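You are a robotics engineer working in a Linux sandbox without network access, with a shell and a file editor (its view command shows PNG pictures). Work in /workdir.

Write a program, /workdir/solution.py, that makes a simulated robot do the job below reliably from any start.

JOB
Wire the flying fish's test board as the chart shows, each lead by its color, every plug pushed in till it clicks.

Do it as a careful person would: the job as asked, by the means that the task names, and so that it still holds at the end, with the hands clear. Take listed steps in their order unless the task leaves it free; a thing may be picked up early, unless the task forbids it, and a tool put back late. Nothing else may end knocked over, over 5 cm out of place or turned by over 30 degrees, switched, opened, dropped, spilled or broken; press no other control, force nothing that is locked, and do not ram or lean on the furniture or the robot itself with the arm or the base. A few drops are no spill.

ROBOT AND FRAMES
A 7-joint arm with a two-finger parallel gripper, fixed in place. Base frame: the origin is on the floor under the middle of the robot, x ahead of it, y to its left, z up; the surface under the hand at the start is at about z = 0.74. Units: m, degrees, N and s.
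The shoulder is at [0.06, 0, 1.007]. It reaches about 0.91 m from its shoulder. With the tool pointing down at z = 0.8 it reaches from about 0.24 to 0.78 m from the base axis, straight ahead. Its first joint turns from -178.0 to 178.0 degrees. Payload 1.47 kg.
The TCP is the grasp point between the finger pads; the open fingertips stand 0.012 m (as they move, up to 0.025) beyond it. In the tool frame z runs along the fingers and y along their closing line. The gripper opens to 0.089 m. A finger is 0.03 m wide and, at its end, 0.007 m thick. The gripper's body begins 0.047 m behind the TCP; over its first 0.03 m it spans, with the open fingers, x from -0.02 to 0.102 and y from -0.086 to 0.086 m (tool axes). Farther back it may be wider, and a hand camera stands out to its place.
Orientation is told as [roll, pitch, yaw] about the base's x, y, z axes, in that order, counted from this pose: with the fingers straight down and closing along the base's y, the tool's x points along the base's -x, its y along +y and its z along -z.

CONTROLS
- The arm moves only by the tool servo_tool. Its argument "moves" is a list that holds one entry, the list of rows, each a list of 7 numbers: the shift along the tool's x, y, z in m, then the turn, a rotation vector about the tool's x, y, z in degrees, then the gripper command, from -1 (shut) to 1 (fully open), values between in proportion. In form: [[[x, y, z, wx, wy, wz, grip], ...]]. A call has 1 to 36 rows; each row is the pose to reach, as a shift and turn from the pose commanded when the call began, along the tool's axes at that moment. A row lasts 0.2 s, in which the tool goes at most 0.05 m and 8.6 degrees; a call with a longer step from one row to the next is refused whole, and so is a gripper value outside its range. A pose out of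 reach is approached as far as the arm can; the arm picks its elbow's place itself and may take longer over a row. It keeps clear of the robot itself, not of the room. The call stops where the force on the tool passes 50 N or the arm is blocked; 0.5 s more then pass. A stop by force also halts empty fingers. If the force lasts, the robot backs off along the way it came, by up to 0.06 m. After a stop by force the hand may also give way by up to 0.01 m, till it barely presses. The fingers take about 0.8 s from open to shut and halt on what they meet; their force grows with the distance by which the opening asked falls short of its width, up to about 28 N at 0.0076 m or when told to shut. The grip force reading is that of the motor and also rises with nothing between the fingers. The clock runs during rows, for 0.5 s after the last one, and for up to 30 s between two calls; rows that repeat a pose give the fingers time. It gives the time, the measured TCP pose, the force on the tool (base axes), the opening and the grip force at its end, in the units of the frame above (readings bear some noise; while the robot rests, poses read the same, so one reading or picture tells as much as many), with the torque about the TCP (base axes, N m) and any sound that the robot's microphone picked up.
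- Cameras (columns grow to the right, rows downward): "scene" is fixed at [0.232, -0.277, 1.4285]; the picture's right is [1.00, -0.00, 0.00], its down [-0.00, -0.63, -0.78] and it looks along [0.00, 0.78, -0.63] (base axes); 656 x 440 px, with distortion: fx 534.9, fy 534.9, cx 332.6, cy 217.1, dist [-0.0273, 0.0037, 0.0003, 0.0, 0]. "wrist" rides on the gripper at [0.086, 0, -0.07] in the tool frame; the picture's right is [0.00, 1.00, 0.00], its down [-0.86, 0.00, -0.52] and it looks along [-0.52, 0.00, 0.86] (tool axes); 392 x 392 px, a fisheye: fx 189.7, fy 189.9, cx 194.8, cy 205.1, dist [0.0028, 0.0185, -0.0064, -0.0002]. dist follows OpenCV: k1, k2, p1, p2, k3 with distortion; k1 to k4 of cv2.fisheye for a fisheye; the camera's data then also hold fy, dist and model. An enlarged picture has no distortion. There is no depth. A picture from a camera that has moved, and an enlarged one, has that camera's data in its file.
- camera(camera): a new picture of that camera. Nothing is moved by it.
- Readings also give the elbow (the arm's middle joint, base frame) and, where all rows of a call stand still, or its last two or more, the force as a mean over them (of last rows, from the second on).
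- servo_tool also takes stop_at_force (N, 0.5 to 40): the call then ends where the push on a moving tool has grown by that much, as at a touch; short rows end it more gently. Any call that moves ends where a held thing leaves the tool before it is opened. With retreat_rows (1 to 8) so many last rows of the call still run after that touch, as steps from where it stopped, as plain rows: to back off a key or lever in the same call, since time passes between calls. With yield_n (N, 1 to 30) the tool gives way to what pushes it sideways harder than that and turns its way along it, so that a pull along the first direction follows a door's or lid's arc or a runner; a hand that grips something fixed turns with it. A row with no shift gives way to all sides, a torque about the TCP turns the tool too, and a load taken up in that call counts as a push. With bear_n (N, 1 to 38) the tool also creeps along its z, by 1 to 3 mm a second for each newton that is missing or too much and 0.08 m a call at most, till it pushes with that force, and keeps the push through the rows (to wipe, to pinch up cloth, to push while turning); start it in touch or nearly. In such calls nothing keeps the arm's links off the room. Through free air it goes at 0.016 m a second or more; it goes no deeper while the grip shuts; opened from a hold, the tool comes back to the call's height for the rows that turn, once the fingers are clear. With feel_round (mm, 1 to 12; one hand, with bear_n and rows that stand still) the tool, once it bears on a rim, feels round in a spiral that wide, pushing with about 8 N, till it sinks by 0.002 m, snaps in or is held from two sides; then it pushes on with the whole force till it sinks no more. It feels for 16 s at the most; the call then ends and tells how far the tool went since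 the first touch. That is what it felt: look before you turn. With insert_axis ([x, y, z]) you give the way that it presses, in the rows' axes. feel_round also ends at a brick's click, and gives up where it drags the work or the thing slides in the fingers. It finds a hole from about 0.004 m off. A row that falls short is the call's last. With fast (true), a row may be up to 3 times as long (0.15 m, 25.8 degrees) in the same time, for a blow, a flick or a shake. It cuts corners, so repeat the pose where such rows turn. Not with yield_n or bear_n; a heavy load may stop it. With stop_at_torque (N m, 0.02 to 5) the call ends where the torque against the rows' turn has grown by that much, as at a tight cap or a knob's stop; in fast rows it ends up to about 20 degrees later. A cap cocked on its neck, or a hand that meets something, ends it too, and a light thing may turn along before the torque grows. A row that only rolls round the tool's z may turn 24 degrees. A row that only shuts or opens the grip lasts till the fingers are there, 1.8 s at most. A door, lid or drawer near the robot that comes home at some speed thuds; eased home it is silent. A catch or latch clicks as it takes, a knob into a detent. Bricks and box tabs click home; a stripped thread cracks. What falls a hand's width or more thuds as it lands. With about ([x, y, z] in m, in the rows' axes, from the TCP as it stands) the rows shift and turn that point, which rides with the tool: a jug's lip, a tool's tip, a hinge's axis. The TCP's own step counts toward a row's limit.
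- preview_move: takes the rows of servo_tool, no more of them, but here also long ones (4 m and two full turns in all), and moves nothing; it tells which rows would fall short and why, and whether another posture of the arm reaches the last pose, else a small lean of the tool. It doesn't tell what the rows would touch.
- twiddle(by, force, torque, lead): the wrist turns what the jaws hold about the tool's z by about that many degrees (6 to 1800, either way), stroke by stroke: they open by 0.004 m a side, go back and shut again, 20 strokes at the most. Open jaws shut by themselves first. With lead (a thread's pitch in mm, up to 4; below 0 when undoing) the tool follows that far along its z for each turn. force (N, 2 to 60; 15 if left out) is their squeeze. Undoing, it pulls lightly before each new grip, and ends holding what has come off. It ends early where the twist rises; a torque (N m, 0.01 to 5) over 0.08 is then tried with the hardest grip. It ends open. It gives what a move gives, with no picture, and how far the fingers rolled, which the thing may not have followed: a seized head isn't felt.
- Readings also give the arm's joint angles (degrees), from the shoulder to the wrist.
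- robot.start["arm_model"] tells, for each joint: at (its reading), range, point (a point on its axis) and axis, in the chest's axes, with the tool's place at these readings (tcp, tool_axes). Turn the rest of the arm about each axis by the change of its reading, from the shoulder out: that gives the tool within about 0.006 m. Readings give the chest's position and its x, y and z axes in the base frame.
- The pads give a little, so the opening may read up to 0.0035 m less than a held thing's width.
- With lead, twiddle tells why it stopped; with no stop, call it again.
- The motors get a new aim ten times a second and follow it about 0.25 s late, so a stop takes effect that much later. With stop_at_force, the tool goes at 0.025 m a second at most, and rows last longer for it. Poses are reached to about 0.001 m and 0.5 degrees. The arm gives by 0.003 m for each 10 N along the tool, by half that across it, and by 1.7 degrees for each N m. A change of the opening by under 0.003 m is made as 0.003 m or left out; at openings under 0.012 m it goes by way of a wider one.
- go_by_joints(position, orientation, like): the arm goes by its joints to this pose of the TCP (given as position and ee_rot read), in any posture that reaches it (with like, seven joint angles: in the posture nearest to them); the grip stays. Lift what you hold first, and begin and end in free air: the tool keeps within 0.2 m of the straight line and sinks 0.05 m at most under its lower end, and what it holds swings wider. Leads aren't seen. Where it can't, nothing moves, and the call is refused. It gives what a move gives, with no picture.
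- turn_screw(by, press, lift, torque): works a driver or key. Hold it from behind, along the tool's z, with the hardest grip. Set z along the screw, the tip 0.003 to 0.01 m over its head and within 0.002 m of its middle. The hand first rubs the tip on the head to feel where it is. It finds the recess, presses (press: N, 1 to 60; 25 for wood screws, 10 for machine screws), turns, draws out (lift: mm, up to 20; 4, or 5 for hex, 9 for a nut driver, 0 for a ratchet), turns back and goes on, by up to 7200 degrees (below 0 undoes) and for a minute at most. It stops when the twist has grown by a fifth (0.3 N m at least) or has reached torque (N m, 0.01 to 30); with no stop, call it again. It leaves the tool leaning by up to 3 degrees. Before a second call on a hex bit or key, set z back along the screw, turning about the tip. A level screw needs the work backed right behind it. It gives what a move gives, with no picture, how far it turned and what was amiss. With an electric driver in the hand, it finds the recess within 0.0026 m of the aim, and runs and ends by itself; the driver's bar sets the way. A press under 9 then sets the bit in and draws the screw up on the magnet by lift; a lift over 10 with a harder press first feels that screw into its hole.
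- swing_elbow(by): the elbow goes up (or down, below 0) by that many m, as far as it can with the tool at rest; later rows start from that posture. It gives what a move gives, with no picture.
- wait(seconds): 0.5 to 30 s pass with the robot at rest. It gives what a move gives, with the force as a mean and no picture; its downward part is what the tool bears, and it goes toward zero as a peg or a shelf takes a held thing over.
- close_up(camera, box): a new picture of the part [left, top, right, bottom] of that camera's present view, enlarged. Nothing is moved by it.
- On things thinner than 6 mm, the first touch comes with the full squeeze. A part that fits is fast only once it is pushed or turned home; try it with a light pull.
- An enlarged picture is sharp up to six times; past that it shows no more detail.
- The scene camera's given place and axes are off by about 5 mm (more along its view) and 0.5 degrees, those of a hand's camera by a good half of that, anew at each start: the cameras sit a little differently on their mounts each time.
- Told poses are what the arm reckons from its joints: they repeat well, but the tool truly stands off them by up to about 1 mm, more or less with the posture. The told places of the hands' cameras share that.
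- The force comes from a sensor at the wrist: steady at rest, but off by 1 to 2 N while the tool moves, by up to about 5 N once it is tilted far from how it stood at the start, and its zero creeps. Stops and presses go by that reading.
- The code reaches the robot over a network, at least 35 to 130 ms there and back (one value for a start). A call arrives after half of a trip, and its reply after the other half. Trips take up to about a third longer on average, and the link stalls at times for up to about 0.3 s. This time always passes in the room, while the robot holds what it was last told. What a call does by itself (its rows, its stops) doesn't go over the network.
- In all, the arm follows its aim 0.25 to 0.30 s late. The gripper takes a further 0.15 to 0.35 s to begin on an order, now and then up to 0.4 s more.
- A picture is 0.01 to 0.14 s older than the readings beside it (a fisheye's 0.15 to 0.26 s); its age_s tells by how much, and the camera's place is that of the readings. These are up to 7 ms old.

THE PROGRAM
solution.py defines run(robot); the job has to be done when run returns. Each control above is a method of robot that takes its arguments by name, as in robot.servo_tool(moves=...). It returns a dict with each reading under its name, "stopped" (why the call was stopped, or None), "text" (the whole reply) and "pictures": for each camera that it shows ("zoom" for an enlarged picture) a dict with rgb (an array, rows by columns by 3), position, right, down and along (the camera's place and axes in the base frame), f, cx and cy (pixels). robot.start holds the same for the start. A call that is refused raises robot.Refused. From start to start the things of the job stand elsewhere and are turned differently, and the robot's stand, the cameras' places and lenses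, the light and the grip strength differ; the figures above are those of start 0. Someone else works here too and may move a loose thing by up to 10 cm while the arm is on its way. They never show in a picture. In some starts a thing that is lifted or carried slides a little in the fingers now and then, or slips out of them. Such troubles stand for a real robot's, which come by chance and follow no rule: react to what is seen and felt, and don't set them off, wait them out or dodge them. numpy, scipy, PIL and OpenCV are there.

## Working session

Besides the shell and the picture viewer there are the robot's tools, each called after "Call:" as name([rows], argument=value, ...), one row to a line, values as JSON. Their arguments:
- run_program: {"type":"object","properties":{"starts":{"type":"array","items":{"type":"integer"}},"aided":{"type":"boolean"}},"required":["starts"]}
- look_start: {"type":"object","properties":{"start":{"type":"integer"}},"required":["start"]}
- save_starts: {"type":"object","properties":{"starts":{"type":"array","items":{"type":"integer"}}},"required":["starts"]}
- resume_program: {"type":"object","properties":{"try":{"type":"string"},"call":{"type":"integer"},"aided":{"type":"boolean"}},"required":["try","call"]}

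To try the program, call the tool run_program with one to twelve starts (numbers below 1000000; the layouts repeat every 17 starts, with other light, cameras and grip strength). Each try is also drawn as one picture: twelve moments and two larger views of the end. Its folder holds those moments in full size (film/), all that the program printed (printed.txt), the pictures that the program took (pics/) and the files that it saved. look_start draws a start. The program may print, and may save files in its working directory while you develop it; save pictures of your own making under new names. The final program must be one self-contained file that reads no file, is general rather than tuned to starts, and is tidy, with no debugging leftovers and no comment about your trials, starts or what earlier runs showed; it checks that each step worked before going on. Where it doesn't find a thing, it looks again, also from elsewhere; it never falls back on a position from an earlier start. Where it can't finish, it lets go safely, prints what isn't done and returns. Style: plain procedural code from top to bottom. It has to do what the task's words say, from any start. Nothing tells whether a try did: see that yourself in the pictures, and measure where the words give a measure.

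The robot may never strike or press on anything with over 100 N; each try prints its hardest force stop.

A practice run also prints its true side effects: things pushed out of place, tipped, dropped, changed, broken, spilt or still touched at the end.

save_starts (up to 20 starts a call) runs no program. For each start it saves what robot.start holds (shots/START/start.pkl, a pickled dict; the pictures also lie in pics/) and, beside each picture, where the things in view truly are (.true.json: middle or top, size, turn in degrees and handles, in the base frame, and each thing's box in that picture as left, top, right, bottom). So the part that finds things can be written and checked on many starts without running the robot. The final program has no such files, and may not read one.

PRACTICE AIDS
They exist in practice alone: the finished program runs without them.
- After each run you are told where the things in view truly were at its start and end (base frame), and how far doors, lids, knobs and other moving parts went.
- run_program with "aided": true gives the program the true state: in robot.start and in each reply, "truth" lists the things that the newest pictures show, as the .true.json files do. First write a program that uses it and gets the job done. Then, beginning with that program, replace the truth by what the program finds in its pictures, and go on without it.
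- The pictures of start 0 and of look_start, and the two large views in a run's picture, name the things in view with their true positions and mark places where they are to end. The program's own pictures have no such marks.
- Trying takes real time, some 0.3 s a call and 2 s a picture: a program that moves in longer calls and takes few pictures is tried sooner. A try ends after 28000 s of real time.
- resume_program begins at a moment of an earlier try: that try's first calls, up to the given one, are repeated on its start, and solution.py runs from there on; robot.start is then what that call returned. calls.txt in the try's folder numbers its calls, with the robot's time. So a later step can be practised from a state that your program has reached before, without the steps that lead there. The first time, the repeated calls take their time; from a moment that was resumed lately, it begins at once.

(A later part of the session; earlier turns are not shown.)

```bash
cd /workdir && sed -n 420,820p solution.py
```

```text
            points, normals = plug_outline(plug, pic["position"] + plug["nose"] - best["nose"])
            smooth = cv2.GaussianBlur(image.astype(np.float32), (0, 0), 0.5 * gap * pic["per metre"])
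            smooth[pic.get("fingers", False)] = np.nan
            rims = ((points + way * gap * normals) @ turns.transpose(0, 2, 1) for way in (-1, 1))
            inner, outer = (sample(pic, noses[:, None] + rim, smooth) for rim in rims)
            edges = np.tanh(np.linalg.norm((inner - outer)[..., :3], axis=-1) / 0.4)
            colours = np.where(points @ plug["axis"] > 1e-4, -inner[..., 3], inner[..., 3] - outer[..., 3])
            scores += np.nan_to_num(edges + colours * gap / 0.002).mean(1) / len(pics)
        order = np.argsort(-scores)[:60]
        best = dict(plug, nose=noses[order[0]], axis=turns[order[0]] @ plug["axis"], edges=scores[order[0]])
        kept = poses[order]
        steps = 0.7 * (kept[draws.integers(60, size=600)] - kept[draws.integers(60, size=600)])
        steps += draws.normal(size=(600, 5)) * gap * [0.1, 0.1, 0.1, 300, 300]
        poses = np.clip(np.vstack([kept, np.tile(kept[:30], (20, 1)) + steps]), -leeway, leeway)
    backward, across = -0.002 * best["axis"], 0.003 * frame[1]
    inside = plane(best["nose"] + backward - across, backward, across, 12, 3)
    best["filled"] = np.mean([np.nan_to_num(sample(pic, inside, pic["maps"][plug["colour"]])).mean() for pic in pics])
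    return best


TRAVEL_HEIGHT = 0.115       # of the TCP over the table: the fingertips then clear everything on the board
FREE_HEIGHT = 0.23          # and here they are beyond the reach of a lead that is plugged in at both ends
# Where the camera stands to look over the table (s, d, h): as a rule, and when a plug is missing.
STATIONS = [(s, -0.09, 0.3) for s in (-0.16, 0.09, 0.34)]
WIDER_STATIONS = [(s, -0.12, 0.32) for s in (-0.35, -0.2, 0.0, 0.22, 0.44)]
TABLE_SPANS = (-0.52, 0.6), (-0.31, -0.002)


def close_look(robot, state, points):
    """An enlarged, calibrated and painted wrist picture that shows these points."""
    now, mount = state["now"], state["mount"]
    axes = tool_axes(now)
    view = dict(mount, position=now["position"] + axes @ mount["position"],
                **{name: axes @ mount[name] for name in ("right", "down", "along")})
    view = corrected(view, state["error"])
    pixels = np.clip(project(view, points), 2, np.array(mount["rgb"].shape[1::-1]) - 2)
    box = [int(v) for v in (*pixels.min(0), *np.ceil(pixels.max(0)))]
    pic = corrected(robot.close_up(camera="wrist", box=box)["pictures"]["zoom"], state["error"])
    return paint(pic, state, (np.mean(points, 0) - pic["position"]) @ pic["along"])


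def travel(robot, state, target, yaw):
    """Goes to the target with an empty hand, rising clear of the board first.

    The fingers stay apart, so that they can't pinch a cable that has ridden up with them."""
    here, height = state["now"]["position"], state["board"]["origin"][2] + TRAVEL_HEIGHT
    if here[2] < height - 0.02:
        move(robot, state, np.append(here[:2], height), wrist_yaw(state["now"]))
    state["opening"] = 0.035
    return move(robot, state, np.append(target[:2], max(target[2], height)), yaw)


def locate_board(robot, state):
    """Finds the board roughly, measures the table's height, then calibrates on the sockets. Tells if that worked."""
    table = state["board"]["origin"][2]
    raise_elbow(robot, state)
    for attempt, swing in enumerate((0, 0, 45, -45, -90)):
        if attempt:
            place = SHOULDER + 0.42 * heading(bearing(robot.start["position"]) + swing) + 0.12 * UP
            move(robot, state, place, bearing(place) - (25 if attempt > 1 else 90))
        pics = [robot.camera(camera=name)["pictures"][name] for name in ("scene", "wrist")[:1 + (attempt > 0)]]
        board, likeness = max((find_board(pic, table) for pic in pics), key=lambda found: found[1])
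        if likeness < (0.6 if attempt == 0 else 0.5):
            continue
        place = board_point(board, 0.075, -0.16, 0.4)
        move(robot, state, camera_over(place, bearing(place) - 25), bearing(place) - 25)
        pic = robot.camera(camera="wrist")["pictures"]["wrist"]
        state["board"], likeness = find_board(pic, table, board)
        if likeness < 0.6:
            continue
        front = plane(board_point(state["board"], -0.2, -0.22, 0.0), 0.005 * heading(board["angle"]),
                      0.005 * heading(board["angle"] + 90), 110, 40)
        state["table tint"] = np.nanmedian(tints(sample(pic, front))[1], (0, 1))
        feel_table(robot, state, pic)
        if calibrate(robot, state):
            return True
    return False


def feel_table(robot, state, pic):
    """Measures the table's height with a light touch at the barest of some spots in front of the board."""
    board = state["board"]

    def unevenness(spot):
        patch = sample(pic, plane(spot - [0.03, 0.03, 0], 0.002 * heading(0), 0.002 * heading(90), 31, 31))
        return np.nan_to_num(np.ptp(np.log(patch + 4), axis=(0, 1)).max(), nan=9.0)

    spots = [board_point(board, s, d, 0.0) for s in np.arange(-0.2, 0.36, 0.03) for d in (-0.09, -0.12, -0.15, -0.18)]
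    spot = min(spots, key=unevenness)
    yaw, state["opening"] = bearing(spot) - 25, 0.0
    move(robot, state, spot + (TIP + 0.03) * UP, yaw)
    reply = move(robot, state, spot + (TIP - 0.03) * UP, yaw, speed=0.015, stop_at_force=2.0)
    if reply["stopped"]:
        board["origin"][2] = reply["position"][2] - TIP


def calibrate(robot, state):
    """Views the sockets from three sides, and fits the board's pose and the wrist camera's mounting to that."""
    board, pics = state["board"], []
    views = ([(s, -0.12, bearing(board_point(board, s, -0.04, 0.0)) - 25) for s in (-0.14, 0.06, 0.27)]
             + [(s, -0.11, board["angle"]) for s in (0.22, 0.02, -0.2)]
             + [(s, -0.11, board["angle"] - 180) for s in (-0.1, 0.12, 0.34)])
    for s, d, yaw in views:
        place = board_point(board, s, d, 0.185)
        yaw = yaw_in_range(yaw, place)
        travel(robot, state, camera_over(place, yaw), yaw)
        pics.append(robot.camera(camera="wrist")["pictures"]["wrist"])
    state["board"], state["error"], sightings = fit_board(pics, board)
    return len(sightings) >= 18 and len(set(sightings)) >= 8


def socket_point(state, name, depth=0.0):
    return board_point(state["board"], SOCKETS[name], depth, SOCKET_HEIGHT)


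def table_view(board, pics):
    """The table from straight above, a millimetre a pixel, pieced together from the nearest of these pictures."""
    grid = table_grid(board, *TABLE_SPANS)
    colours = np.array([sample(pic, grid) for pic in pics])
    distances = np.array([np.linalg.norm(grid - pic["position"], axis=-1) for pic in pics])
    nearest = (distances + np.isnan(colours[..., 0])).argmin(0)
    rgb = np.choose(nearest[..., None], colours)
    bright = tints(rgb)[0]
    steps = np.median(np.nan_to_num(np.abs(bright[4:124] - bright[:120]))[:, 270:920], axis=1)
    off_table = np.isnan(bright)
    off_table[:steps.argmax() + 6] |= steps.max() > 0.06
    maps = {colour: np.where(off_table, 0, np.choose(nearest, [sample(pic, grid, pic["maps"][colour]) for pic in pics]))
            for colour in pics[0]["maps"]}
    return {"position": grid[0, 0] + 100 * UP, "right": heading(board["angle"]), "down": heading(board["angle"] + 90),
            "along": -UP, "f": 1e5, "cx": 0.0, "cy": 0.0, "per metre": 1000.0, "rgb": np.nan_to_num(rgb), "maps": maps,
            "grid": grid, "off table": off_table, "margin": ndimage.distance_transform_edt(~off_table) / 1000}


def other_leads(view, colour):
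    return np.max([values for other, values in view["maps"].items() if other != colour], axis=0)


def check_sockets(state, pics, judge):
    """Moves the seated plugs to a map of their own in each picture. Gives those that hang in a socket, not clicked in.

    With judge, it also notes how deep each seated plug sits, and unlists those that aren't home."""
    inward, hanging = heading(state["board"]["angle"] + 90), []
    for pic in pics:
        pic["maps"]["seated"] = np.zeros_like(pic["maps"]["black"])
    for colour, *sockets in CHART:
        for name in sockets:
            pic = min(pics, key=lambda pic: np.linalg.norm(pic["position"] - socket_point(state, name)))
            guess = {"colour": colour, "nose": socket_point(state, name, -0.003), "axis": inward, "socket": name}
            spine = guess["nose"] - np.linspace(0.006, 0.02, 8)[:, None] * inward
            body = sample(pic, spine, pic["maps"][colour]).mean()
            if np.isnan(body) or name not in state["seated"] and body < 0.3:
                continue
            plug = fit_plug([pic], guess, np.array([0.006, 0.006, 0.0, 3.0, 0.0]))
            depth, likeness = board_coords(state["board"], plug["nose"])[1], plug["edges"] + 0.25 * plug["filled"]
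            if name in state["seated"] and (likeness > 0.36 and depth > -0.0045 or not judge):
                state["depths"][name] += [depth] * judge
                for each in pics:
                    covered = plug_pixels(each, plug, 0.0015)
                    each["maps"][colour][covered], each["maps"]["seated"][covered] = 0, 1
            else:
                state["seated"].discard(name)
                if likeness > 0.32 and name not in state["vacant"]:
                    hanging.append(dict(plug, score=1.2))
    return hanging


def survey(robot, state, stations):
    """Looks down on the table from these stations. Gives the plugs that are still to be pushed in."""
    board, pics = state["board"], []
    yaw, here = board["angle"] - 90, board_coords(board, state["now"]["position"])[0]
    for s, d, h in stations[::1 if here < stations[len(stations) // 2][0] else -1]:
        place = board_point(board, s, d, h)
        travel(robot, state, camera_over(place, yaw), yaw_in_range(yaw, place))
        spread = board_point(board, [s - 0.14, s + 0.14, s, s], [-0.14, -0.14, 0.005, -0.28], 0.0)
        pics.append(close_look(robot, state, spread))
    loose = check_sockets(state, pics, stations is STATIONS)
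    view = state["view"] = table_view(board, pics)
    for colour, sockets in LEADS.items():
        hanging = [plug for plug in loose if plug["colour"] == colour]
        wanted = len(sockets - state["seated"]) - len(hanging)
        found = find_plugs(view, board, colour, view["grid"]) if wanted else []
        found = [plug for plug in found if plug["score"] > (0.95 if stations is STATIONS else 0.85)
                 and all(np.linalg.norm((plug["nose"] - other["nose"])[:2]) > 0.02 for other in hanging)
                 and sum(np.linalg.norm(plug["nose"] - spot) < 0.012 for spot in state["unconfirmed"]) < 2]
        loose += [fit_plug([view], plug, np.array([0.003, 0.003, 0.0, 8.0, 0.0])) for plug in found[:wanted]]
    return loose


NOSE_IN_HAND = np.array([0.021, 0.0, TIP - PLUG_RADIUS])
# One side of the nearly shut hand, from the fingertip up: how far it stands out beyond the pad, its z, its half width.
FINGER_OUTLINE = np.array([(0.0, TIP, 0.015), (0.0075, TIP, 0.015), (0.0075, 0.0175, 0.015),
                           (0.014, 0.0175, 0.015), (0.014, -0.012, 0.015), (0.018, -0.018, 0.01),
                           (0.029, -0.029, 0.007), (0.052, -0.038, 0.007)])


def hand_points(opening):
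    """Points on the underside of the hand and its camera, in the tool frame."""
    steps = np.arange(0, len(FINGER_OUTLINE) - 0.99, 0.2)
    out, z, half = (np.interp(steps, np.arange(len(FINGER_OUTLINE)), column) for column in FINGER_OUTLINE.T)
    fingers = [np.stack([x * half, side * (opening / 2 + out), z], 1) for x in (-1, -0.33, 0.33, 1) for side in (-1, 1)]
    return np.vstack(fingers + [box_corners((-0.02, 0.02), (-0.05, 0.0, 0.05), (-0.045,)),
                                box_corners((0.075, 0.102), (-0.017, 0.0, 0.017), (-0.058,))])


def clearance(state, points):
    """The least distance from these points to the board and to what is plugged into it."""
    blocks = [(*BASE_SPAN, BASE_FRONT, 0.07, BASE_HEIGHT + 0.001)]
    blocks += [(left, right, 0.0, MODULE_DEPTH, MODULE_HEIGHT) for left, right, _, _ in MODULES]
    blocks += [(left, right, 0.036, MODULE_DEPTH, MODULE_HEIGHT + 0.016) for left, right, _, _ in MODULES[1:]]
    blocks += [(SOCKETS[name] - PLUG_RADIUS, SOCKETS[name] + PLUG_RADIUS, -0.04, 0.0, SOCKET_HEIGHT + PLUG_RADIUS)
               for name in state["seated"]]
    left, right, front, back, top = np.array(blocks).T[:, :, None]
    s, d, h = board_coords(state["board"], points)
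    gaps = np.array([np.maximum(left - s, s - right), np.maximum(front - d, d - back), h - top])
    return (np.linalg.norm(np.maximum(gaps, 0), axis=0) + np.minimum(gaps.max(0), 0)).min()


def clutter_map(pic, plug, along, side):
    """Where other cables lie round the plug: a millimetre a cell, the nose at row 30 and column 75."""
    corner = plug["nose"] - 0.075 * along - 0.03 * side - 0.002 * UP
    grid, clutter = plane(corner, 0.001 * along, 0.001 * side, 120, 61), np.zeros((61, 120))
    for colour, values in pic["maps"].items():
        if colour == "black":
            values = values * ((values > 0.97) | ~plug_pixels(pic, plug, 0.007))
        if colour in (plug["colour"], "black"):
            values = values * ~plug_pixels(pic, plug, 0.002)
        flat = np.nan_to_num(sample(pic, grid, values))
        if colour == plug["colour"]:
            flat[24:37, :40] = 0
            flat[27:34, 52:73] = sample(pic, grid[27:34, 52:73], pic["maps"][colour]) < 0.2
        clutter = np.maximum(clutter, flat)
    return clutter


def plan_grip(state, pic, plug):
    """The least risky way to set the fingers down round a plug without landing on a cable or touching the board.

    They may land ahead of their place or behind it and slide there, which pushes crossing cables away."""
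    facing = np.degrees(np.arctan2(plug["axis"][1], plug["axis"][0]))
    along, side, table = heading(facing), heading(facing + 90), state["board"]["origin"][2]
    clutter = clutter_map(pic, plug, along, side) * ("socket" not in plug)
    bodies = cv2.dilate(cv2.erode(clutter, cv2.getStructuringElement(cv2.MORPH_ELLIPSE, (9, 9))), np.ones((7, 25)))
    yaw = yaw_in_range(facing - 180, plug["nose"], 8.0)
    askew = 0.03 * np.radians(abs(wrap(yaw - facing + 180)))
    tip = np.degrees(np.arcsin(plug["axis"][2]))
    options, rows = [], np.arange(61) - 30
    for left in (8.5, 11.0, 14.0):
        for right in (8.5, 11.0, 14.0):
            under = (rows > left - 2) & (rows < left + 9) | (rows < 2 - right) & (rows > -right - 9)
            between = (rows <= left - 2) & (rows >= 2 - right)
            for ahead in (0, 6, 12, 18, 24, 30, 36, -8, -16, -24, -32) if abs(tip) < 10 else (0,):
                columns = slice(37 + ahead, 72 + ahead)
                risk = clutter[under, columns].sum() + 0.7 * clutter[between, columns].sum()
                risk += 0.5 * bodies[(rows < left + 16) & (rows > -right - 16), columns].sum()
                risk += (0.3 * ahead + 4) * (ahead > 0) + (10 - 0.4 * ahead) * (ahead < 0)
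                risk += 0.8 * (abs(left - 11) + abs(right - 11)) + 0.1 * clutter[between, 37:72].sum() * (ahead != 0)
                options += [(risk + abs(roll), risk, left / 1000 + askew, right / 1000 + askew, ahead / 1000, roll)
                            for roll in (0, -5, 5, -10, 10)]
    for _, risk, left, right, ahead, roll in sorted(options):
        lean = (roll, tip if abs(tip) > 4 and not ahead else 0.0, 0.0)
        axes = upright(yaw, lean)
        hand = hand_points(left + right) @ axes.T
        lowest, place = table - hand[:, 2].min(), plug["nose"] - axes @ NOSE_IN_HAND
        flat = ahead != 0 or place[2] < lowest + 0.002
        place[2] = lowest if flat else place[2] - 0.0005
        landing = place + ahead * along + (left - right) / 2 * side
        if min(clearance(state, where + hand) for where in (place, landing)) > 0.0015:
            return {"risk": risk, "yaw": yaw, "lean": lean, "opening": left + right, "place": place, "landing": landing,
                    "overshoot": 0.02 * along * (ahead < 0), "flat": flat}
    return None


def inspect_plug(robot, state, plug):
    """Finds the plug afresh in two close views and fits its pose. Gives it and the view from above, or None."""
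    board, pics = state["board"], []
    facing = np.degrees(np.arctan2(plug["axis"][1], plug["axis"][0]))
    yaw, along, side = yaw_in_range(facing - 180, plug["nose"]), heading(facing), heading(facing + 90)
    side *= 1 if side @ heading(board["angle"] + 90) < 0 else -1
    middle = plug["nose"] - 0.013 * along
    for aside in (0.07, 0.0):
        travel(robot, state, camera_over(middle + 0.018 * along + aside * side + 0.18 * UP, yaw), yaw)
        pics.append(close_look(robot, state, middle + 0.05 * np.array([along, -along, side, -side])))
    s, d, _ = board_coords(board, middle)
    fits = [fit_plug(pics, plug, np.array([0.007, 0.005, 0.004, 5.0, 10.0]))] if "socket" in plug else []
    grid = table_grid(board, (s - 0.07, s + 0.07), (d - 0.07, d + 0.07))
    for seen in find_plugs(pics[1], board, plug["colour"], grid):
        if np.linalg.norm((seen["nose"] - 0.013 * seen["axis"] - middle)[:2]) < 0.02:
            for nose, axis in ((seen["nose"], seen["axis"]), (seen["nose"] - 0.026 * seen["axis"], -seen["axis"])):
                guess = dict(seen, nose=nose + 0.007 * UP, axis=axis)
                fits.append(fit_plug(pics, guess, np.array([0.004, 0.004, 0.01, 10.0, 35.0])))
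    fitted = max(fits, key=lambda fit: fit["edges"], default=None)
    sure = fitted is not None and fitted["filled"] > 0.4 and fitted["edges"] > 0.2
    if "socket" in plug and not (sure and "socket" in fitted):
        state["vacant"].add(plug["socket"])
    return (fitted, pics[1]) if sure else None


def lower_fingers(robot, state, plan):
    """Takes the parted fingers down to their landing, gently at the end. Gives how far above it they stopped."""
    yaw, lean, landing = plan["yaw"], plan["lean"], plan["landing"]
    outward = -upright(yaw, lean)[:, 2]
    state["opening"] = plan["opening"]
    move(robot, state, landing + 0.075 * outward, yaw, lean)
    move(robot, state, landing + (0.045 if state["seated"] else 0.022) * outward, yaw, lean)
    if not move(robot, state, landing + 0.008 * outward, yaw, lean, speed=0.025, stop_at_force=4.0)["stopped"]:
        move(robot, state, landing - 0.004 * plan["flat"] * outward, yaw, lean, speed=0.012, stop_at_force=2.0)
    return state["now"]["position"][2] - landing[2]


def grip_plug(robot, state, plan):
    """Sets the fingers down as planned and shuts them. Tells whether they hold just a plug."""
    yaw, lean, place = plan["yaw"], plan["lean"], plan["place"].copy()
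    if lower_fingers(robot, state, plan) > 0.003:
        return False
    if np.linalg.norm(plan["landing"] - place) > 0.004:
        place[2] = state["now"]["position"][2] + 0.0007
        move(robot, state, np.append(state["now"]["position"][:2], place[2]), yaw, lean)
        for goal in [place + plan["overshoot"]] * int(plan["overshoot"].any()) + [place]:
            move(robot, state, goal, yaw, lean, speed=0.025, stop_at_force=6.0)
    width = set_opening(robot, state, 0.0)["grip_width"]
    return 0.0105 < width < 0.0135


def let_go(robot, state):
    """Opens a little, draws the fingers straight out, then rises till no cable can still cling to them.

    Where a cable holds the hand back, it opens wider and gives way to the pull."""
    now = state["now"]
    axes, yaw = tool_axes(now), wrist_yaw(now)
    lean = Rotation.from_matrix(upright(yaw).T @ axes).as_rotvec(degrees=True)
    least = state["opening"] or max(0.02, now["grip_width"] + 0.006)
    for wider in (0.0, 0.01, 0.025):
        zero = np.array(set_opening(robot, state, min(least + wider, FULL_OPENING))["ft_force"])
        if haul(robot, state, now["position"] - 0.05 * axes[:, 2], yaw, lean):
            break
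    for opening, bearable in ((0.035, 4.0), (0.06, 5.0), (0.02, 6.0), (0.06, 8.0), (0.035, 12.0), (0.035, 20.0)):
        here, state["opening"] = np.array(state["now"]["position"][:2]), opening
        top = np.append(here * min(1.0, 0.58 / np.linalg.norm(here)), state["board"]["origin"][2] + FREE_HEIGHT)
        if not move(robot, state, top, yaw, speed=0.04, stop_at_force=bearable)["stopped"]:
            return
        pull = (state["now"]["ft_force"] - zero) * [1, 1, 0]
        haul(robot, state, state["now"]["position"] + 0.04 * pull / (np.linalg.norm(pull) + 0.2), yaw)


CARRY_HEIGHT = 0.075        # of the TCP over the table
STIFFNESS = 2500.0          # N/m, a little more than the arm shows at the fingertips
# Where the pin is aimed, one try after another: along the board and up from the socket's middle.
AIMS = [(0.0, 0.0), (0.0, 0.0), (0.0, 0.0025), (0.0, -0.0025), (0.0025, 0.0), (-0.0025, 0.0)]


def holding(state):
    return 0.009 < state["now"]["grip_width"] < 0.015


def carry(robot, state, target, yaw, lean=(0.0, 0.0, 0.0)):
    """Moves the held plug. Tells whether it arrived, still held."""
    return haul(robot, state, target, yaw, lean) and holding(state)


def lift_clear(robot, state):
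    """Takes the held plug out from under the sockets, then up to the carrying height."""
    board, yaw = state["board"], wrist_yaw(state["now"])
    s, d, h = board_coords(board, state["now"]["position"])
    if d > -0.07 and not carry(robot, state, board_point(board, s, -0.075, h + 0.014), yaw):
        return False
    return carry(robot, state, board_point(board, s, min(d, -0.075), CARRY_HEIGHT), yaw)


def plug_in_hand(robot, state, colour):
    """The held plug's nose and axis in the tool frame, from a close view; None if no such plug shows.

    One view tells distance poorly, so the depth at which the plug was gripped counts too, as far as it fits."""
    axes, tcp = tool_axes(state["now"]), np.array(state["now"]["position"])
    pic = close_look(robot, state, tcp + box_corners((-0.02, 0.048), (-0.016, 0.016), (0.02,)) @ axes.T)
    left, right = (box_corners((-0.016, 0.016), (side * 0.0075, side * 0.03), (-0.03, TIP + 0.002)) for side in (-1, 1))
    pic["fingers"] = outline(pic, tcp + left @ axes.T) | outline(pic, tcp + right @ axes.T)
    guess = {"colour": colour, "nose": tcp + axes @ [NOSE_IN_HAND[0], 0.0, state["grip depth"]], "axis": axes[:, 0]}
    fits = [fit_plug([pic], guess, np.array([0.015, 0.004, slide, 2.0, 35.0])) for slide in (0.0007, 0.012)]
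    plug, weights = max(fits, key=lambda fit: fit["edges"]), [np.exp(fit["edges"] / 0.01) for fit in fits]
    nose, axis = (np.average([fit[part] for fit in fits], 0, weights) for part in ("nose", "axis"))
    nose, axis = axes.T @ (nose - tcp), axes.T @ axis
    return (nose, axis) if plug["filled"] > 0.5 and plug["edges"] > 0.25 else None


def press(robot, state, zero, advance, aim=None):
    """One step along the sockets' axis, giving way to any sideways force (or, while free, closing in on the aim).

    Gives the force with which the hand then pushes inward, and the sideways force."""
    inward = heading(state["board"]["angle"] + 90)
    force = state["now"]["ft_force"] - zero
    free = aim is not None and np.linalg.norm(force) < 1.2
    shift = 0.7 * (aim - state["now"]["position"]) if free else force / STIFFNESS
    shift += (advance - shift @ inward) * inward
    force = servo(robot, state, [[*(shift @ tool_axes(state["now"])), 0.0, 0.0, 0.0]])["ft_force"] - zero
    return -force @ inward, np.linalg.norm(force - (force @ inward) * inward)


def ease_off(robot, state, zero):
    """Gives way till the held plug bears no load."""
    inward = heading(state["board"]["angle"] + 90)
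    for _ in range(10):
```

```bash
cd /workdir && sed -n 820,1200p solution.py
```

```text
    for _ in range(10):
        force = state["now"]["ft_force"] - zero
        if np.linalg.norm(force) > 2.5:
            press(robot, state, zero, np.clip(force @ inward / STIFFNESS, -0.004, 0.004))


def push_home(robot, state, zero, home):
    """Pushes the held plug in, step by step, till it clicks; then takes the load off. Tells whether it clicked."""
    inward, sideways = heading(state["board"]["angle"] + 90), 0.0
    for _ in range(36):
        push, sideways = press(robot, state, zero, 0.002 if sideways < 4 else 0.0007, home)
        depth = (state["now"]["position"] - home) @ inward
        if "snap" in state["now"]["text"] and depth > -0.005:
            ease_off(robot, state, zero)
            return True
        if push > np.interp(depth, (-0.0075, -0.003), (14, 41)) or depth > 0.008 or not holding(state):
            return False
    return False


def pull_out(robot, state, zero, home):
    """Draws the held plug straight back till its pin is clear of the socket. Tells whether it is."""
    inward = heading(state["board"]["angle"] + 90)
    for _ in range(25):
        push, _ = press(robot, state, zero, -0.003)
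        if (state["now"]["position"] - home) @ inward < -PIN_LENGTH - 0.003 or push < -38:
            break
    ease_off(robot, state, zero)
    return holding(state) and (state["now"]["position"] - home) @ inward < -PIN_LENGTH - 0.001


def crowding(state, colour):
    """How much of the room round each pixel of the table's view is taken by other leads or off the table (0 to 1)."""
    view = state["view"]
    return cv2.GaussianBlur(np.maximum(other_leads(view, colour), view["off table"]).astype(np.float32), (0, 0), 18)


def lay_out(robot, state, colour):
    """Lifts the held plug till its cable hangs straight, which opens loops at its tail, and brings it down aslant."""
    board, anchors = state["board"], [SOCKETS[name] for name in LEADS[colour] & state["seated"]]
    s = anchors[0] if anchors else board_coords(board, state["now"]["position"])[0]
    ends = board_point(board, np.array([end for end in (s - 0.25, s + 0.25) if abs(end - 0.08) < 0.4]), -0.15, 0.045)
    end = ends[np.nan_to_num(sample(state["view"], ends, crowding(state, colour)), nan=1.0).argmin()]
    yaw = yaw_in_range(board["angle"] + (0 if board_coords(board, end)[0] < s else 180), end)
    top = board_point(board, s, -0.12, CABLE_LENGTH + 0.1)
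    if carry(robot, state, board_point(board, s, -0.12, CARRY_HEIGHT), yaw):
        move(robot, state, top, yaw, speed=0.025, stop_at_force=4.0)
        carry(robot, state, end, yaw)


def seat_plug(robot, state, colour, name):
    """Takes the held plug to its socket, sees how it lies in the fingers and pushes it home. Tells if it clicked."""
    board, socket = state["board"], socket_point(state, name)
    along, inward = heading(board["angle"]), heading(board["angle"] + 90)
    yaw = yaw_in_range(board["angle"] - 90, socket)
    for across, up in AIMS:
        if not carry(robot, state, board_point(board, SOCKETS[name], -0.075, CARRY_HEIGHT), yaw):
            return False
        raise_elbow(robot, state)
        held = plug_in_hand(robot, state, colour)
        if held is None or held[0][0] > 0.032:
            break
        nose, tip = held[0], np.degrees(np.arcsin(held[1][2]))
        lean = (0.0, tip if abs(tip) > 2 else 0.0, 0.0)
        axes = upright(yaw, lean)
        expected = socket - axes @ nose
        home = expected + np.mean(state["socket errors"][-3:] or [np.zeros(3)], axis=0) + across * along + up * UP
        if abs(tip) > 20 or clearance(state, home + hand_points(2 * PLUG_RADIUS) @ axes.T) < 0.002:
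            break
        for back, high in ((0.02, 0.006), (PIN_LENGTH + 0.004, 0.0)):
            if not carry(robot, state, home - back * inward + high * UP, yaw, lean):
                return False
        zero = np.array(state["now"]["ft_force"])
        if push_home(robot, state, zero, home):
            error = state["now"]["position"] - expected
            state["socket errors"].append(np.clip(error, -0.0025, 0.0025))
            return True
        if not pull_out(robot, state, zero, home):
            return False
    lay_out(robot, state, colour)
    return False


def put_down(robot, state, colour):
    """Lays the held plug on a bare spot of the table nearby, and lets go."""
    board, view, yaw = state["board"], state["view"], wrist_yaw(state["now"])
    here = board_coords(board, state["now"]["position"])
    s, d, _ = board_coords(board, view["grid"])
    cost = crowding(state, colour) + 0.3 * np.hypot(s - here[0], d - here[1]) + 10 * (np.abs(d + 0.13) > 0.035)
    spot = view["grid"].reshape(-1, 3)[cost.argmin()]
    stuck = here[1] > -0.04 and here[2] > SOCKET_HEIGHT
    if holding(state) and not stuck:
        carry(robot, state, board_point(board, here[0], min(here[1], -0.075), here[2]), yaw)
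        carry(robot, state, np.append(spot[:2], board["origin"][2] + max(here[2], 0.045)), yaw)
    if holding(state) and not stuck:
        low = np.append(state["now"]["position"][:2], board["origin"][2] + TIP + 0.001)
        move(robot, state, low, yaw, speed=0.02, stop_at_force=3.0)
    let_go(robot, state)


CABLE_LENGTH = 0.33         # from one plug's tail to the other's
TRACE_STEP = 0.004


def trace_cable(view, colour, start, angles, spread):
    """Follows a lead's cable over the table's view, under other leads too, from near the start at one of these angles.

    Gives the points of the likeliest smooth course, as far as it shows."""
    own, others = cv2.GaussianBlur(view["maps"][colour], (0, 0), 1.0), cv2.dilate(other_leads(view, colour), None)
    gain = np.maximum(2.4 * np.minimum(own, 0.8) - 1, 0.9 * others - 1)
    turns = np.array([0, -6, 6, -14, 14, -25, 25, -42, 42])
    aside, angles = (v.ravel() for v in np.meshgrid(np.linspace(-spread, spread, 13), np.radians(angles)))
    courses = (start[0] + 1j * start[1] + 1j * aside * np.exp(1j * angles))[:, None]
    scores, best = np.zeros(len(courses)), (0.0, courses[0])
    for _ in range(round(CABLE_LENGTH / TRACE_STEP)):
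        angles = angles[:, None] + np.radians(turns)
        ends = courses[:, -1:] + TRACE_STEP * np.exp(1j * angles)
        gains = sample(view, np.stack([ends.real, ends.imag, np.full(ends.shape, view["grid"][0, 0, 2])], -1), gain)
        again = (np.abs(courses[:, None, :-2] - ends[..., None]) < 0.004).any(-1)
        gains = np.minimum(np.nan_to_num(gains, nan=-1.0), 1 - 1.2 * again)
        scores = (scores[:, None] + gains - (turns / 36) ** 2).ravel()
        order = np.argsort(-scores)
        cells = np.round(ends.ravel() / 0.002) + 1e4 * np.round(angles.ravel() / 0.2)
        kept = order[np.sort(np.unique(cells[order], return_index=True)[1])[:250]]
        courses = np.column_stack([courses[kept // len(turns)], ends.ravel()[kept]])
        angles, scores = angles.ravel()[kept], scores[kept]
        if scores[0] > best[0]:
            best = scores[0], courses[0]
        if scores[0] < best[0] - 9:
            break
    return np.column_stack([best[1].real, best[1].imag, np.full(len(best[1]), view["grid"][0, 0, 2])])


def plan_pinch(state, colour, course):
    """Where to pinch a cable: on a bare stretch early in its course, past leads that cross it there. Or None."""
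    view, options = state["view"], []
    others = other_leads(view, colour)
    everything = np.maximum(others, view["maps"][colour])
    under = np.nan_to_num(sample(view, course, others)) > 0.4
    for i in range(4, len(course) - 4):
        along = (course[i + 3] - course[i - 3]) / np.linalg.norm(course[i + 3] - course[i - 3])
        side, middle = np.cross(UP, along), course[i - 3:i + 4].mean(0)
        patch = plane(middle - 0.017 * along - 0.02 * side, 0.001 * along, 0.001 * side, 35, 41)
        lying, foreign, brink = (np.nan_to_num(sample(view, patch, values), nan=1.0).mean(1)
                                 for values in (everything, others, view["off table"]))
        cost = np.interp(i * TRACE_STEP, (0.0, 0.035, 0.14, 0.33), (0.2, 0.0, 0.6, 4.5)) + 0.3 * under[i:18].any()
        cost += 20 * brink.mean()
        cost += 0.6 * sum(np.linalg.norm(spot[:2] - middle[:2]) < 0.015 for spot in state["pinched"])
        for half in (9, 6):
            rows = np.abs(np.arange(41) - 20)
            blocked = 12 * lying[(rows > half - 3) & (rows < half + 10)].mean() + 4 * foreign[rows < half].mean()
            options.append((cost + blocked + 0.1 * (9 - half), i, half, middle, along))
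    for cost, i, half, middle, along in sorted(options, key=lambda option: option[0]):
        landing = np.append(middle[:2], state["board"]["origin"][2] + TIP)
        yaw = bearing(landing) - 270 + (np.degrees(np.arctan2(along[1], along[0])) - bearing(landing) + 90) % 180
        if cost < 5 and clearance(state, landing + hand_points(0.002 * half) @ upright(yaw).T) > 0.002:
            return {"yaw": yaw, "lean": (0.0, 0.0, 0.0), "opening": 0.002 * half, "landing": landing, "flat": True,
                    "length": i * TRACE_STEP, "along": along}
    return None


def drag_goal(state, colour, end, plan, length):
    """Where to take the pinched cable so that the plug, trailing this length behind it, comes to lie in the open."""
    board, view = state["board"], state["view"]
    goals, crowded = view["grid"][::10, ::10], crowding(state, colour)
    back, way = (end - goals) * [1, 1, 0], (goals - plan["landing"]) * [1, 1, 0]
    far, run = np.linalg.norm(back, axis=-1) + 1e-6, np.linalg.norm(way, axis=-1) + 1e-6
    rests = goals + back * ((0.9 * length + 0.02) / far)[..., None]
    cost = 8 * np.nan_to_num(sample(view, rests, crowded), nan=1.0) + 2 * crowded[::10, ::10]
    cost += 2 * run + 30 * np.maximum(0, length + 0.07 - far) - 0.25 * (way @ plan["along"]) / run
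    cost += 30 * np.maximum(0, np.abs(board_coords(board, rests)[1] + 0.15) - 0.055)
    s, d, _ = board_coords(board, goals)
    margin, anchors = view["margin"][::10, ::10], LEADS[colour] & state["seated"]
    cost += 10 * ((d > -0.075) | (margin < 0.02) | (np.abs(s - 0.08) > 0.42))
    cost += (8 if anchors else 25) * np.maximum(0, 0.07 - margin)
    for name in anchors:
        span = np.linalg.norm(goals - socket_point(state, name, -0.04), axis=-1)
        cost += 60 * np.maximum(0, span - 0.8 * (CABLE_LENGTH - length))
    return goals.reshape(-1, 3)[cost.argmin()]


def drag_lead(robot, state, colour, course, unseen=0.0, hanging=False):
    """Pinches a cable and draws the plug at the start of its course (or so much farther on) out into the open.

    One that hangs over the table's edge is lifted above it on the way. Tells whether there was a place to pinch."""
    plan = plan_pinch(state, colour, course)
    if plan is None:
        return False
    goal, landing = drag_goal(state, colour, course[0], plan, plan["length"] + min(unseen, 0.1)), plan["landing"]
    state["pinched"].append(landing)
    travel(robot, state, landing, plan["yaw"])
    if lower_fingers(robot, state, plan) < 0.005 and set_opening(robot, state, 0.0)["grip_width"] < 0.006:
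        goal, onward = np.append(goal[:2], landing[2]), goal - course[0]
        turn = np.degrees(np.arctan2(np.cross(plan["along"], onward)[2], plan["along"] @ onward))
        yaw = np.clip(plan["yaw"] + np.clip(turn, -70, 70), bearing(goal) - 345, bearing(goal) - 15)
        for part, high in ((0.0, 0.012), (0.5, plan["length"] + unseen if hanging else 0.035), (1.0, 0.02)):
            place = landing + part * (goal - landing) + high * UP
            if not haul(robot, state, place, plan["yaw"] + part * (yaw - plan["yaw"])) and not hanging:
                break
        low = np.append(state["now"]["position"][:2], landing[2] + 0.004)
        move(robot, state, low, wrist_yaw(state["now"]), speed=0.025, stop_at_force=3.0)
    let_go(robot, state)
    return True


CLEAN = 12.0        # a plug whose grip is riskier than this is dragged clear first


def burial(board, plugs, name):
    """How badly a plug in this socket would bar the way to these loose plugs."""
    s, d, _ = board_coords(board, np.array([waist(plug) for plug in plugs]).reshape(-1, 3))
    return (np.interp(np.abs(s - SOCKETS[name]), (0.04, 0.07), (1, 0)) * np.interp(d, (-0.11, -0.06), (0, 1))).sum()


def choose(state, loose):
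    """The plug to take next, and its socket.

    Plugs at the table's edge go first, then uncovered ones, begun leads and plugs near the board. None is seated over
    a loose one if that can wait."""
    board, view, options = state["board"], state["view"], []
    for plug in loose:
        plan = plan_grip(state, view, plug)
        plug["risk"] = min(plan["risk"], 35.0) if plan else 35.0
    for colour, *sockets in CHART:
        free = [name for name in sockets if name not in state["seated"]]
        plugs = [plug for plug in loose if plug["colour"] == colour]
        foreign = [plug for plug in loose if plug["colour"] != colour]
        for plug in plugs:
            s, d, _ = board_coords(board, waist(plug))
            cost = plug["risk"] - 100 * d - 25 * (len(free) == 1) + 8 * len(state["attempts"][colour])
            cost += 30 * sum(burial(board, foreign, name) for name in free)
            margin = np.nan_to_num(sample(view, waist(plug), view["margin"]), nan=1.0)
            cost -= np.interp(margin, (0.015, 0.025), (90, 0))
            name = min(free, key=lambda name: abs(SOCKETS[name] - s))
            for other in [other for other in plugs if other is not plug and "socket" not in plug]:
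                on_left = np.cross(plug["axis"] + other["axis"], plug["nose"] - other["nose"])[2] > 0
                name = free[0 if on_left else 1]
                cost += 0.4 * other["risk"] + 1000 * ("socket" in other)
                near_board = np.interp(board_coords(board, other["nose"])[1], (-0.07, -0.03), (0, 1))
                cost += 50 * max(burial(board, [other], name), near_board)
                cost += 150 * max(0.0, np.linalg.norm(other["nose"] - socket_point(state, name)) - 0.25)
            options.append((cost, len(options), plug, name))
    return min(options)[2:]


def wire_plug(robot, state, plug, plan, name):
    """Takes one plug to its socket. Tells whether it clicked in; the hand ends empty either way."""
    colour, table = plug["colour"], state["board"]["origin"][2]
    zero = np.array(state["now"]["ft_force"])
    if not grip_plug(robot, state, plan):
        let_go(robot, state)
        return False
    height = waist(plug)[2]
    state["grip depth"] = state["now"]["position"][2] - (height if height > table + 0.0085 else table + PLUG_RADIUS)
    if "socket" in plug:
        home = state["now"]["position"] + socket_point(state, plug["socket"]) - plug["nose"]
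        pull_out(robot, state, zero, home)
    if lift_clear(robot, state) and seat_plug(robot, state, colour, name):
        let_go(robot, state)
        return True
    put_down(robot, state, colour)
    return False


def work_on(robot, state, plug, name):
    """Looks closely at a plug, then wires it or drags it clear; where one way keeps failing, it takes the other."""
    attempts = state["attempts"][plug["colour"]]
    state["pull"] = min(6.0 + 3 * attempts.count("grip"), 15.0)
    found = inspect_plug(robot, state, plug)
    if found is None:
        state["unconfirmed"].append(plug["nose"])
        return
    state["unconfirmed"].clear()
    plug, plan = found[0], plan_grip(state, found[1], found[0])
    bearable = CLEAN + 25 * (attempts.count("drag") // 2)
    if plan and ("socket" in plug or plan["risk"] <= bearable and attempts[-2:] != ["grip", "grip"]):
        attempts.append("grip")
        if wire_plug(robot, state, plug, plan, name):
            state["seated"].add(name)
            state["vacant"].clear()
            attempts.clear()
    else:
        attempts.append("drag")
        backward = np.degrees(np.arctan2(-plug["axis"][1], -plug["axis"][0]))
        course = trace_cable(state["view"], plug["colour"], plug["nose"] - 0.03 * plug["axis"], [backward], 0.003)
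        drag_lead(robot, state, plug["colour"], course)


def push_again(robot, state, name):
    """Grips a seated plug where it sits and pushes it in as far as it goes."""
    colour, inward = next(colour for colour in LEADS if name in LEADS[colour]), heading(state["board"]["angle"] + 90)
    plug = {"colour": colour, "nose": socket_point(state, name, -0.002), "axis": inward, "socket": name}
    plan = plan_grip(dict(state, seated=state["seated"] - {name}), state["view"], plug)
    state["pushed again"].add(name)
    if plan:
        zero = np.array(travel(robot, state, plan["landing"], plan["yaw"])["ft_force"])
        if grip_plug(robot, state, plan) and not push_home(robot, state, zero, plan["place"] + 0.002 * inward):
            ease_off(robot, state, zero)
        let_go(robot, state)


def draw_from_edge(robot, state, loose):
    """Draws in a lead that runs off the table where a plug of it is missing. Tells whether it did."""
    view = state["view"]
    for colour, sockets in LEADS.items():
        missing = len(sockets - state["seated"]) - sum(plug["colour"] == colour for plug in loose)
        at_edge = cv2.blur(view["maps"][colour], (3, 3)) * (view["margin"] < 0.005)
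        if missing > 0 and at_edge.max() > 0.6 and len(state["attempts"][colour]) < 5:
            crossing = view["grid"].reshape(-1, 3)[at_edge.argmax()]
            course = trace_cable(view, colour, crossing, np.arange(0, 360, 20), 0.003)
            if drag_lead(robot, state, colour, course, min(CABLE_LENGTH + 0.12 - TRACE_STEP * len(course), 0.25), True):
                state["attempts"][colour].append("drag")
                return True
    return False


def uncover_plug(robot, state, view):
    """Follows a lead whose plug doesn't show as far as it goes, and draws that end out. Tells whether it could."""
    board, state["view"] = state["board"], view
    for colour in sorted(LEADS, key=lambda colour: len(state["attempts"][colour])):
        seated = list(LEADS[colour] & state["seated"])
        if len(seated) == 1:
            course = trace_cable(view, colour, socket_point(state, seated[0], -0.04), [board["angle"] - 90], 0.014)
            unseen = CABLE_LENGTH - TRACE_STEP * len(course)
        elif not seated:
            thickest = view["grid"].reshape(-1, 3)[cv2.blur(view["maps"][colour], (9, 9)).argmax()]
            course, unseen = trace_cable(view, colour, thickest, np.arange(0, 360, 20), 0.003), 0.03
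        if len(seated) < 2 and drag_lead(robot, state, colour, course[::-1], np.clip(unseen, 0.0, 0.1)):
            state["attempts"][colour].append("drag")
            state["unconfirmed"].clear()
            return True
    return False


def wire_board(robot, state):
    """Looks the table over and wires one plug after another, till all sit or nothing more can be done.

    A plug that a tug on its cable has drawn out a little is pushed home again at the end."""
    for _ in range(70):
        loose = survey(robot, state, STATIONS)
        if len(state["seated"]) == len(SOCKETS):
            crept = [name for name, depths in state["depths"].items() if depths and name not in state["pushed again"]
                     and depths[-1] < max(depths[0], -0.001) - 0.0011]
            if not crept:
                return
            push_again(robot, state, crept[0])
            continue
        if draw_from_edge(robot, state, loose):
            continue
        first_view = state["view"]
        loose = loose or survey(robot, state, WIDER_STATIONS)
        if loose:
            plug, name = choose(state, loose)
            work_on(robot, state, plug, name)
        elif not any(uncover_plug(robot, state, view) for view in (first_view, state["view"])):
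            return


def run(robot):
    start = robot.start
    axes, camera = tool_axes(start), start["pictures"]["wrist"]
    mount = dict(camera, position=axes.T @ (camera["position"] - start["position"]),
                 **{name: axes.T @ camera[name] for name in ("right", "down", "along")})
    state = {"now": start, "opening": 0.0, "pull": 6.0, "mount": mount, "board": {"origin": 0.74 * UP},
             "seated": set(), "vacant": set(), "unconfirmed": [], "pinched": [], "socket errors": [],
             "pushed again": set(), "depths": {name: [] for name in SOCKETS},
             "attempts": {colour: [] for colour in LEADS}}
    try:
        if locate_board(robot, state):
            wire_board(robot, state)
            place, yaw = board_point(state["board"], 0.08, -0.1, 0.38), state["board"]["angle"] - 90
            travel(robot, state, camera_over(place, yaw), yaw_in_range(yaw, place))
    except robot.Refused as refusal:
        print("A call was refused:", refusal)
        let_go(robot, state)
    missing = [name for name in SOCKETS if name not in state["seated"]]
    print("Not done: no plug in " + ", ".join(missing) + "." if missing else "All ten plugs are in.")
```

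```bash
cd /workdir && ls runs/033_start123/pics | grep png | sed 's/.png//' | tr '\n' ' ' | cut -c1-5000; ls runs/033_start123/film; cat build.sh; cat src/z_debug.py
```

```text
000_scene 000_wrist 002_scene 004_wrist 012_wrist 015_wrist 017_wrist 021_wrist 023_wrist 025_wrist 030_wrist 033_wrist 035_wrist 038_zoom 040_zoom 043_zoom 046_zoom 048_zoom 059_zoom 086_zoom 089_zoom 091_zoom 094_zoom 096_zoom 1000_zoom 1002_zoom 1004_zoom 1006_zoom 1008_zoom 1010_zoom 1021_zoom 1023_zoom 1025_zoom 1027_zoom 1029_zoom 1031_zoom 1033_zoom 1036_zoom 1038_zoom 1040_zoom 1042_zoom 1044_zoom 1046_zoom 1048_zoom 1050_zoom 1052_zoom 1054_zoom 1056_zoom 1059_zoom 1061_zoom 106_zoom 1070_zoom 1072_zoom 1074_zoom 1076_zoom 1078_zoom 1080_zoom 1082_zoom 1084_zoom 1086_zoom 1088_zoom 1090_zoom 1093_zoom 1095_zoom 1097_zoom 1099_zoom 1101_zoom 1103_zoom 1106_zoom 1108_zoom 1110_zoom 1112_zoom 1114_zoom 1116_zoom 1118_zoom 1120_zoom 1122_zoom 1124_zoom 1126_zoom 1128_zoom 1130_zoom 1132_zoom 1134_zoom 1136_zoom 1138_zoom 1140_zoom 1142_zoom 1144_zoom 1147_zoom 1149_zoom 1151_zoom 1153_zoom 1156_zoom 1158_zoom 1160_zoom 1162_zoom 1164_zoom 1166_zoom 1168_zoom 1170_zoom 1172_zoom 1174_zoom 1176_zoom 1178_zoom 1180_zoom 1182_zoom 1184_zoom 1186_zoom 1189_zoom 1191_zoom 1193_zoom 1195_zoom 1197_zoom 1199_zoom 1201_zoom 1203_zoom 1205_zoom 1207_zoom 1209_zoom 1211_zoom 1213_zoom 1215_zoom 1217_zoom 1219_zoom 1222_zoom 1225_zoom 1227_zoom 1229_zoom 1231_zoom 1233_zoom 1235_zoom 1237_zoom 1239_zoom 1241_zoom 1243_zoom 1245_zoom 1247_zoom 1249_zoom 1251_zoom 1253_zoom 1255_zoom 1257_zoom 1259_zoom 1262_zoom 1264_zoom 1266_zoom 1268_zoom 1270_zoom 1272_zoom 1274_zoom 1276_zoom 1278_zoom 1280_zoom 1282_zoom 1284_zoom 1286_zoom 1288_zoom 1290_zoom 1292_zoom 1295_zoom 1298_zoom 1300_zoom 1302_zoom 1304_zoom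 1306_zoom 1308_zoom 1310_zoom 1312_zoom 1314_zoom 1316_zoom 1318_zoom 1320_zoom 1322_zoom 1324_zoom 1326_zoom 1328_zoom 133_zoom 135_zoom 137_zoom 140_zoom 142_zoom 151_zoom 176_zoom 178_zoom 180_zoom 183_zoom 185_zoom 194_zoom 221_zoom 223_zoom 225_zoom 228_zoom 230_zoom 240_zoom 268_zoom 271_zoom 273_zoom 275_zoom 277_zoom 287_zoom 311_zoom 313_zoom 316_zoom 318_zoom 320_zoom 336_zoom 339_zoom 341_zoom 344_zoom 346_zoom 364_zoom 366_zoom 368_zoom 371_zoom 373_zoom 389_zoom 391_zoom 394_zoom 396_zoom 398_zoom 406_zoom 428_zoom 430_zoom 432_zoom 434_zoom 437_zoom 453_zoom 455_zoom 457_zoom 460_zoom 462_zoom 472_zoom 497_zoom 499_zoom 501_zoom 504_zoom 506_zoom 517_zoom 540_zoom 542_zoom 544_zoom 546_zoom 548_zoom 560_zoom 562_zoom 564_zoom 566_zoom 568_zoom 579_zoom 581_zoom 583_zoom 586_zoom 588_zoom 599_zoom 601_zoom 603_zoom 605_zoom 607_zoom 619_zoom 621_zoom 623_zoom 625_zoom 627_zoom 638_zoom 640_zoom 643_zoom 645_zoom 647_zoom 658_zoom 660_zoom 662_zoom 664_zoom 666_zoom 679_zoom 681_zoom 683_zoom 685_zoom 687_zoom 698_zoom 700_zoom 703_zoom 705_zoom 707_zoom 718_zoom 720_zoom 722_zoom 724_zoom 726_zoom 739_zoom 741_zoom 743_zoom 745_zoom 747_zoom 758_zoom 760_zoom 762_zoom 764_zoom 766_zoom 778_zoom 780_zoom 782_zoom 784_zoom 786_zoom 788_zoom 790_zoom 792_zoom 794_zoom 796_zoom 798_zoom 800_zoom 802_zoom 804_zoom 806_zoom 818_zoom 820_zoom 822_zoom 824_zoom 826_zoom 828_zoom 830_zoom 832_zoom 834_zoom 836_zoom 838_zoom 840_zoom 842_zoom 844_zoom 847_zoom 859_zoom 861_zoom 863_zoom 865_zoom 867_zoom 883_zoom 885_zoom 887_zoom 890_zoom 892_zoom 894_zoom 896_zoom 898_zoom 900_zoom 902_zoom 912_zoom 914_zoom 916_zoom 918_zoom 920_zoom 932_zoom 935_zoom 937_zoom 939_zoom 941_zoom 943_zoom 945_zoom 947_zoom 949_zoom 951_zoom 953_zoom 955_zoom 957_zoom 959_zoom 961_zoom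 973_zoom 975_zoom 977_zoom 979_zoom 981_zoom 992_zoom 994_zoom 996_zoom 998_zoom 
00_0s.png
01_46s.png
02_109s.png
03_192s.png
04_305s.png
05_475s.png
06_728s.png
07_903s.png
08_1113s.png
09_1375s.png
10_1783s.png
11_2144s.png
#!/bin/bash
# build.sh [checkpoint.pkl [experiment.py]] : development build;  build.sh final : without the debug lines
cd /workdir
if [ "$1" = final ]; then cat src/[a-y]_*.py | grep -v '#D$' > solution.py
else cat src/[a-z]_*.py > solution.py
python3 -c "
import sys
print('RESUME =', repr(open(sys.argv[1],'rb').read()) if len(sys.argv)>1 and sys.argv[1]!='-' else None)" $1 >> solution.py
[ -n "$2" ] && cat $2 >> solution.py
fi
python3 -m py_compile solution.py


import pickle, os
DBG = {"n": 0, "calls": 0, "f": None}
def fmt(v):
    if isinstance(v, dict): return "{" + ", ".join(k + ":" + fmt(x) for k, x in v.items()) + "}"
    if isinstance(v, (list, tuple, np.ndarray)): return "[" + " ".join(fmt(x) for x in v) + "]"
    if isinstance(v, (float, np.floating)): return ("%.4f" if abs(v) < 0.7 else "%.3f" if abs(v) < 2 else "%.1f") % v
    return str(v)
def log(*a):
    DBG["f"].write("%5.0f c%-4d" % (DBG["state"]["now"]["time"], DBG["calls"]) + " ".join(fmt(x) for x in a) + "\n"); DBG["f"].flush()
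def slim(pic): return {k: v for k, v in pic.items() if k != "maps"}
def dump(tag, pics, plug):
    DBG["n"] += 1
    st = DBG["state"]
    pickle.dump({"pics": [slim(p) for p in pics], "plug": {k: v for k, v in plug.items() if k != "pic"}, "time": st["now"]["time"],
                 "state": {k: st[k] for k in ("board", "table tint", "seated", "error")}, "now": {k: v for k, v in st["now"].items() if k != "pictures"}},
                open("d%03d_%s.pkl" % (DBG["n"], tag), "wb"))
def truth_error(state, plug):
    T = [t for t in DBG.get("truth", []) if t["name"] == plug["colour"] + " plug"]
    if not T: return ""
    m = plug["nose"] - 0.014 * plug["axis"]; t = min(T, key=lambda t: np.linalg.norm(t["centre"] - m))
    return "err " + fmt(plug_frame(plug["axis"]) @ (m - t["centre"])) + " tilt %s" % t["tilt"]
def begin(robot, state):
    DBG["f"] = open("log.txt", "w"); DBG["state"] = state; state["failed"] = []
    for name in ("servo_tool", "camera", "close_up", "wait", "preview_move", "go_by_joints", "swing_elbow"):
        def wrapped(*a, _f=getattr(robot, name), **k):
            r = _f(*a, **k); DBG["calls"] += 1
            if r.get("truth"): DBG["truth"] = r["truth"]
            if r.get("heard") and r["heard"] != "snap": log("   HEARD", r["heard"])
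            if r.get("stopped") and "as much as was asked" not in r["stopped"]: log("   STOPPED", r["stopped"])
            return r
        setattr(robot, name, wrapped)
    if RESUME:
        saved = pickle.loads(RESUME); state.update(saved); DBG["calls"] = saved["calls"] + 1
def checkpoint(state):
    pickle.dump(dict({k: v for k, v in state.items() if k not in ("now", "view", "mount")}, calls=DBG["calls"]), open("cp%d.pkl" % DBG["calls"], "wb"))
    log("checkpoint")
def finish(state):
    checkpoint(state); print("failed attempts", len(state["failed"]), "drags", len(state["pinched"]))
```

```bash
cd /workdir && cat > tmp/sheet.py <<'EOF'
import sys, cv2, numpy as np
run, out = sys.argv[1], sys.argv[2]
names = sys.argv[3:]
ims=[]
for n in names:
    im=cv2.imread(f"runs/{run}/pics/{n}_zoom.png")
    s=390/max(im.shape[:2]); im=cv2.resize(im,None,fx=s,fy=s,interpolation=cv2.INTER_AREA)
    c=np.zeros((390,390,3),np.uint8); c[:im.shape[0],:im.shape[1]]=im
    cv2.putText(c,n,(5,20),0,0.7,(0,255,255),2); ims.append(c)
while len(ims)%4: ims.append(np.zeros((390,390,3),np.uint8))
cv2.imwrite(out,np.vstack([np.hstack(ims[i:i+4]) for i in range(0,len(ims),4)]))
EOF
python3 tmp/sheet.py 033_start123 tmp/s1.png 040 320 346 373 548 568 588 607 627 647 666 687 707 726 747 766
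python3 tmp/sheet.py 033_start123 tmp/s2.png 786 806 826 847 867 892 902 920 941 961 981 1000 1010 1029 1061 1328
```

```text
(no output)
```

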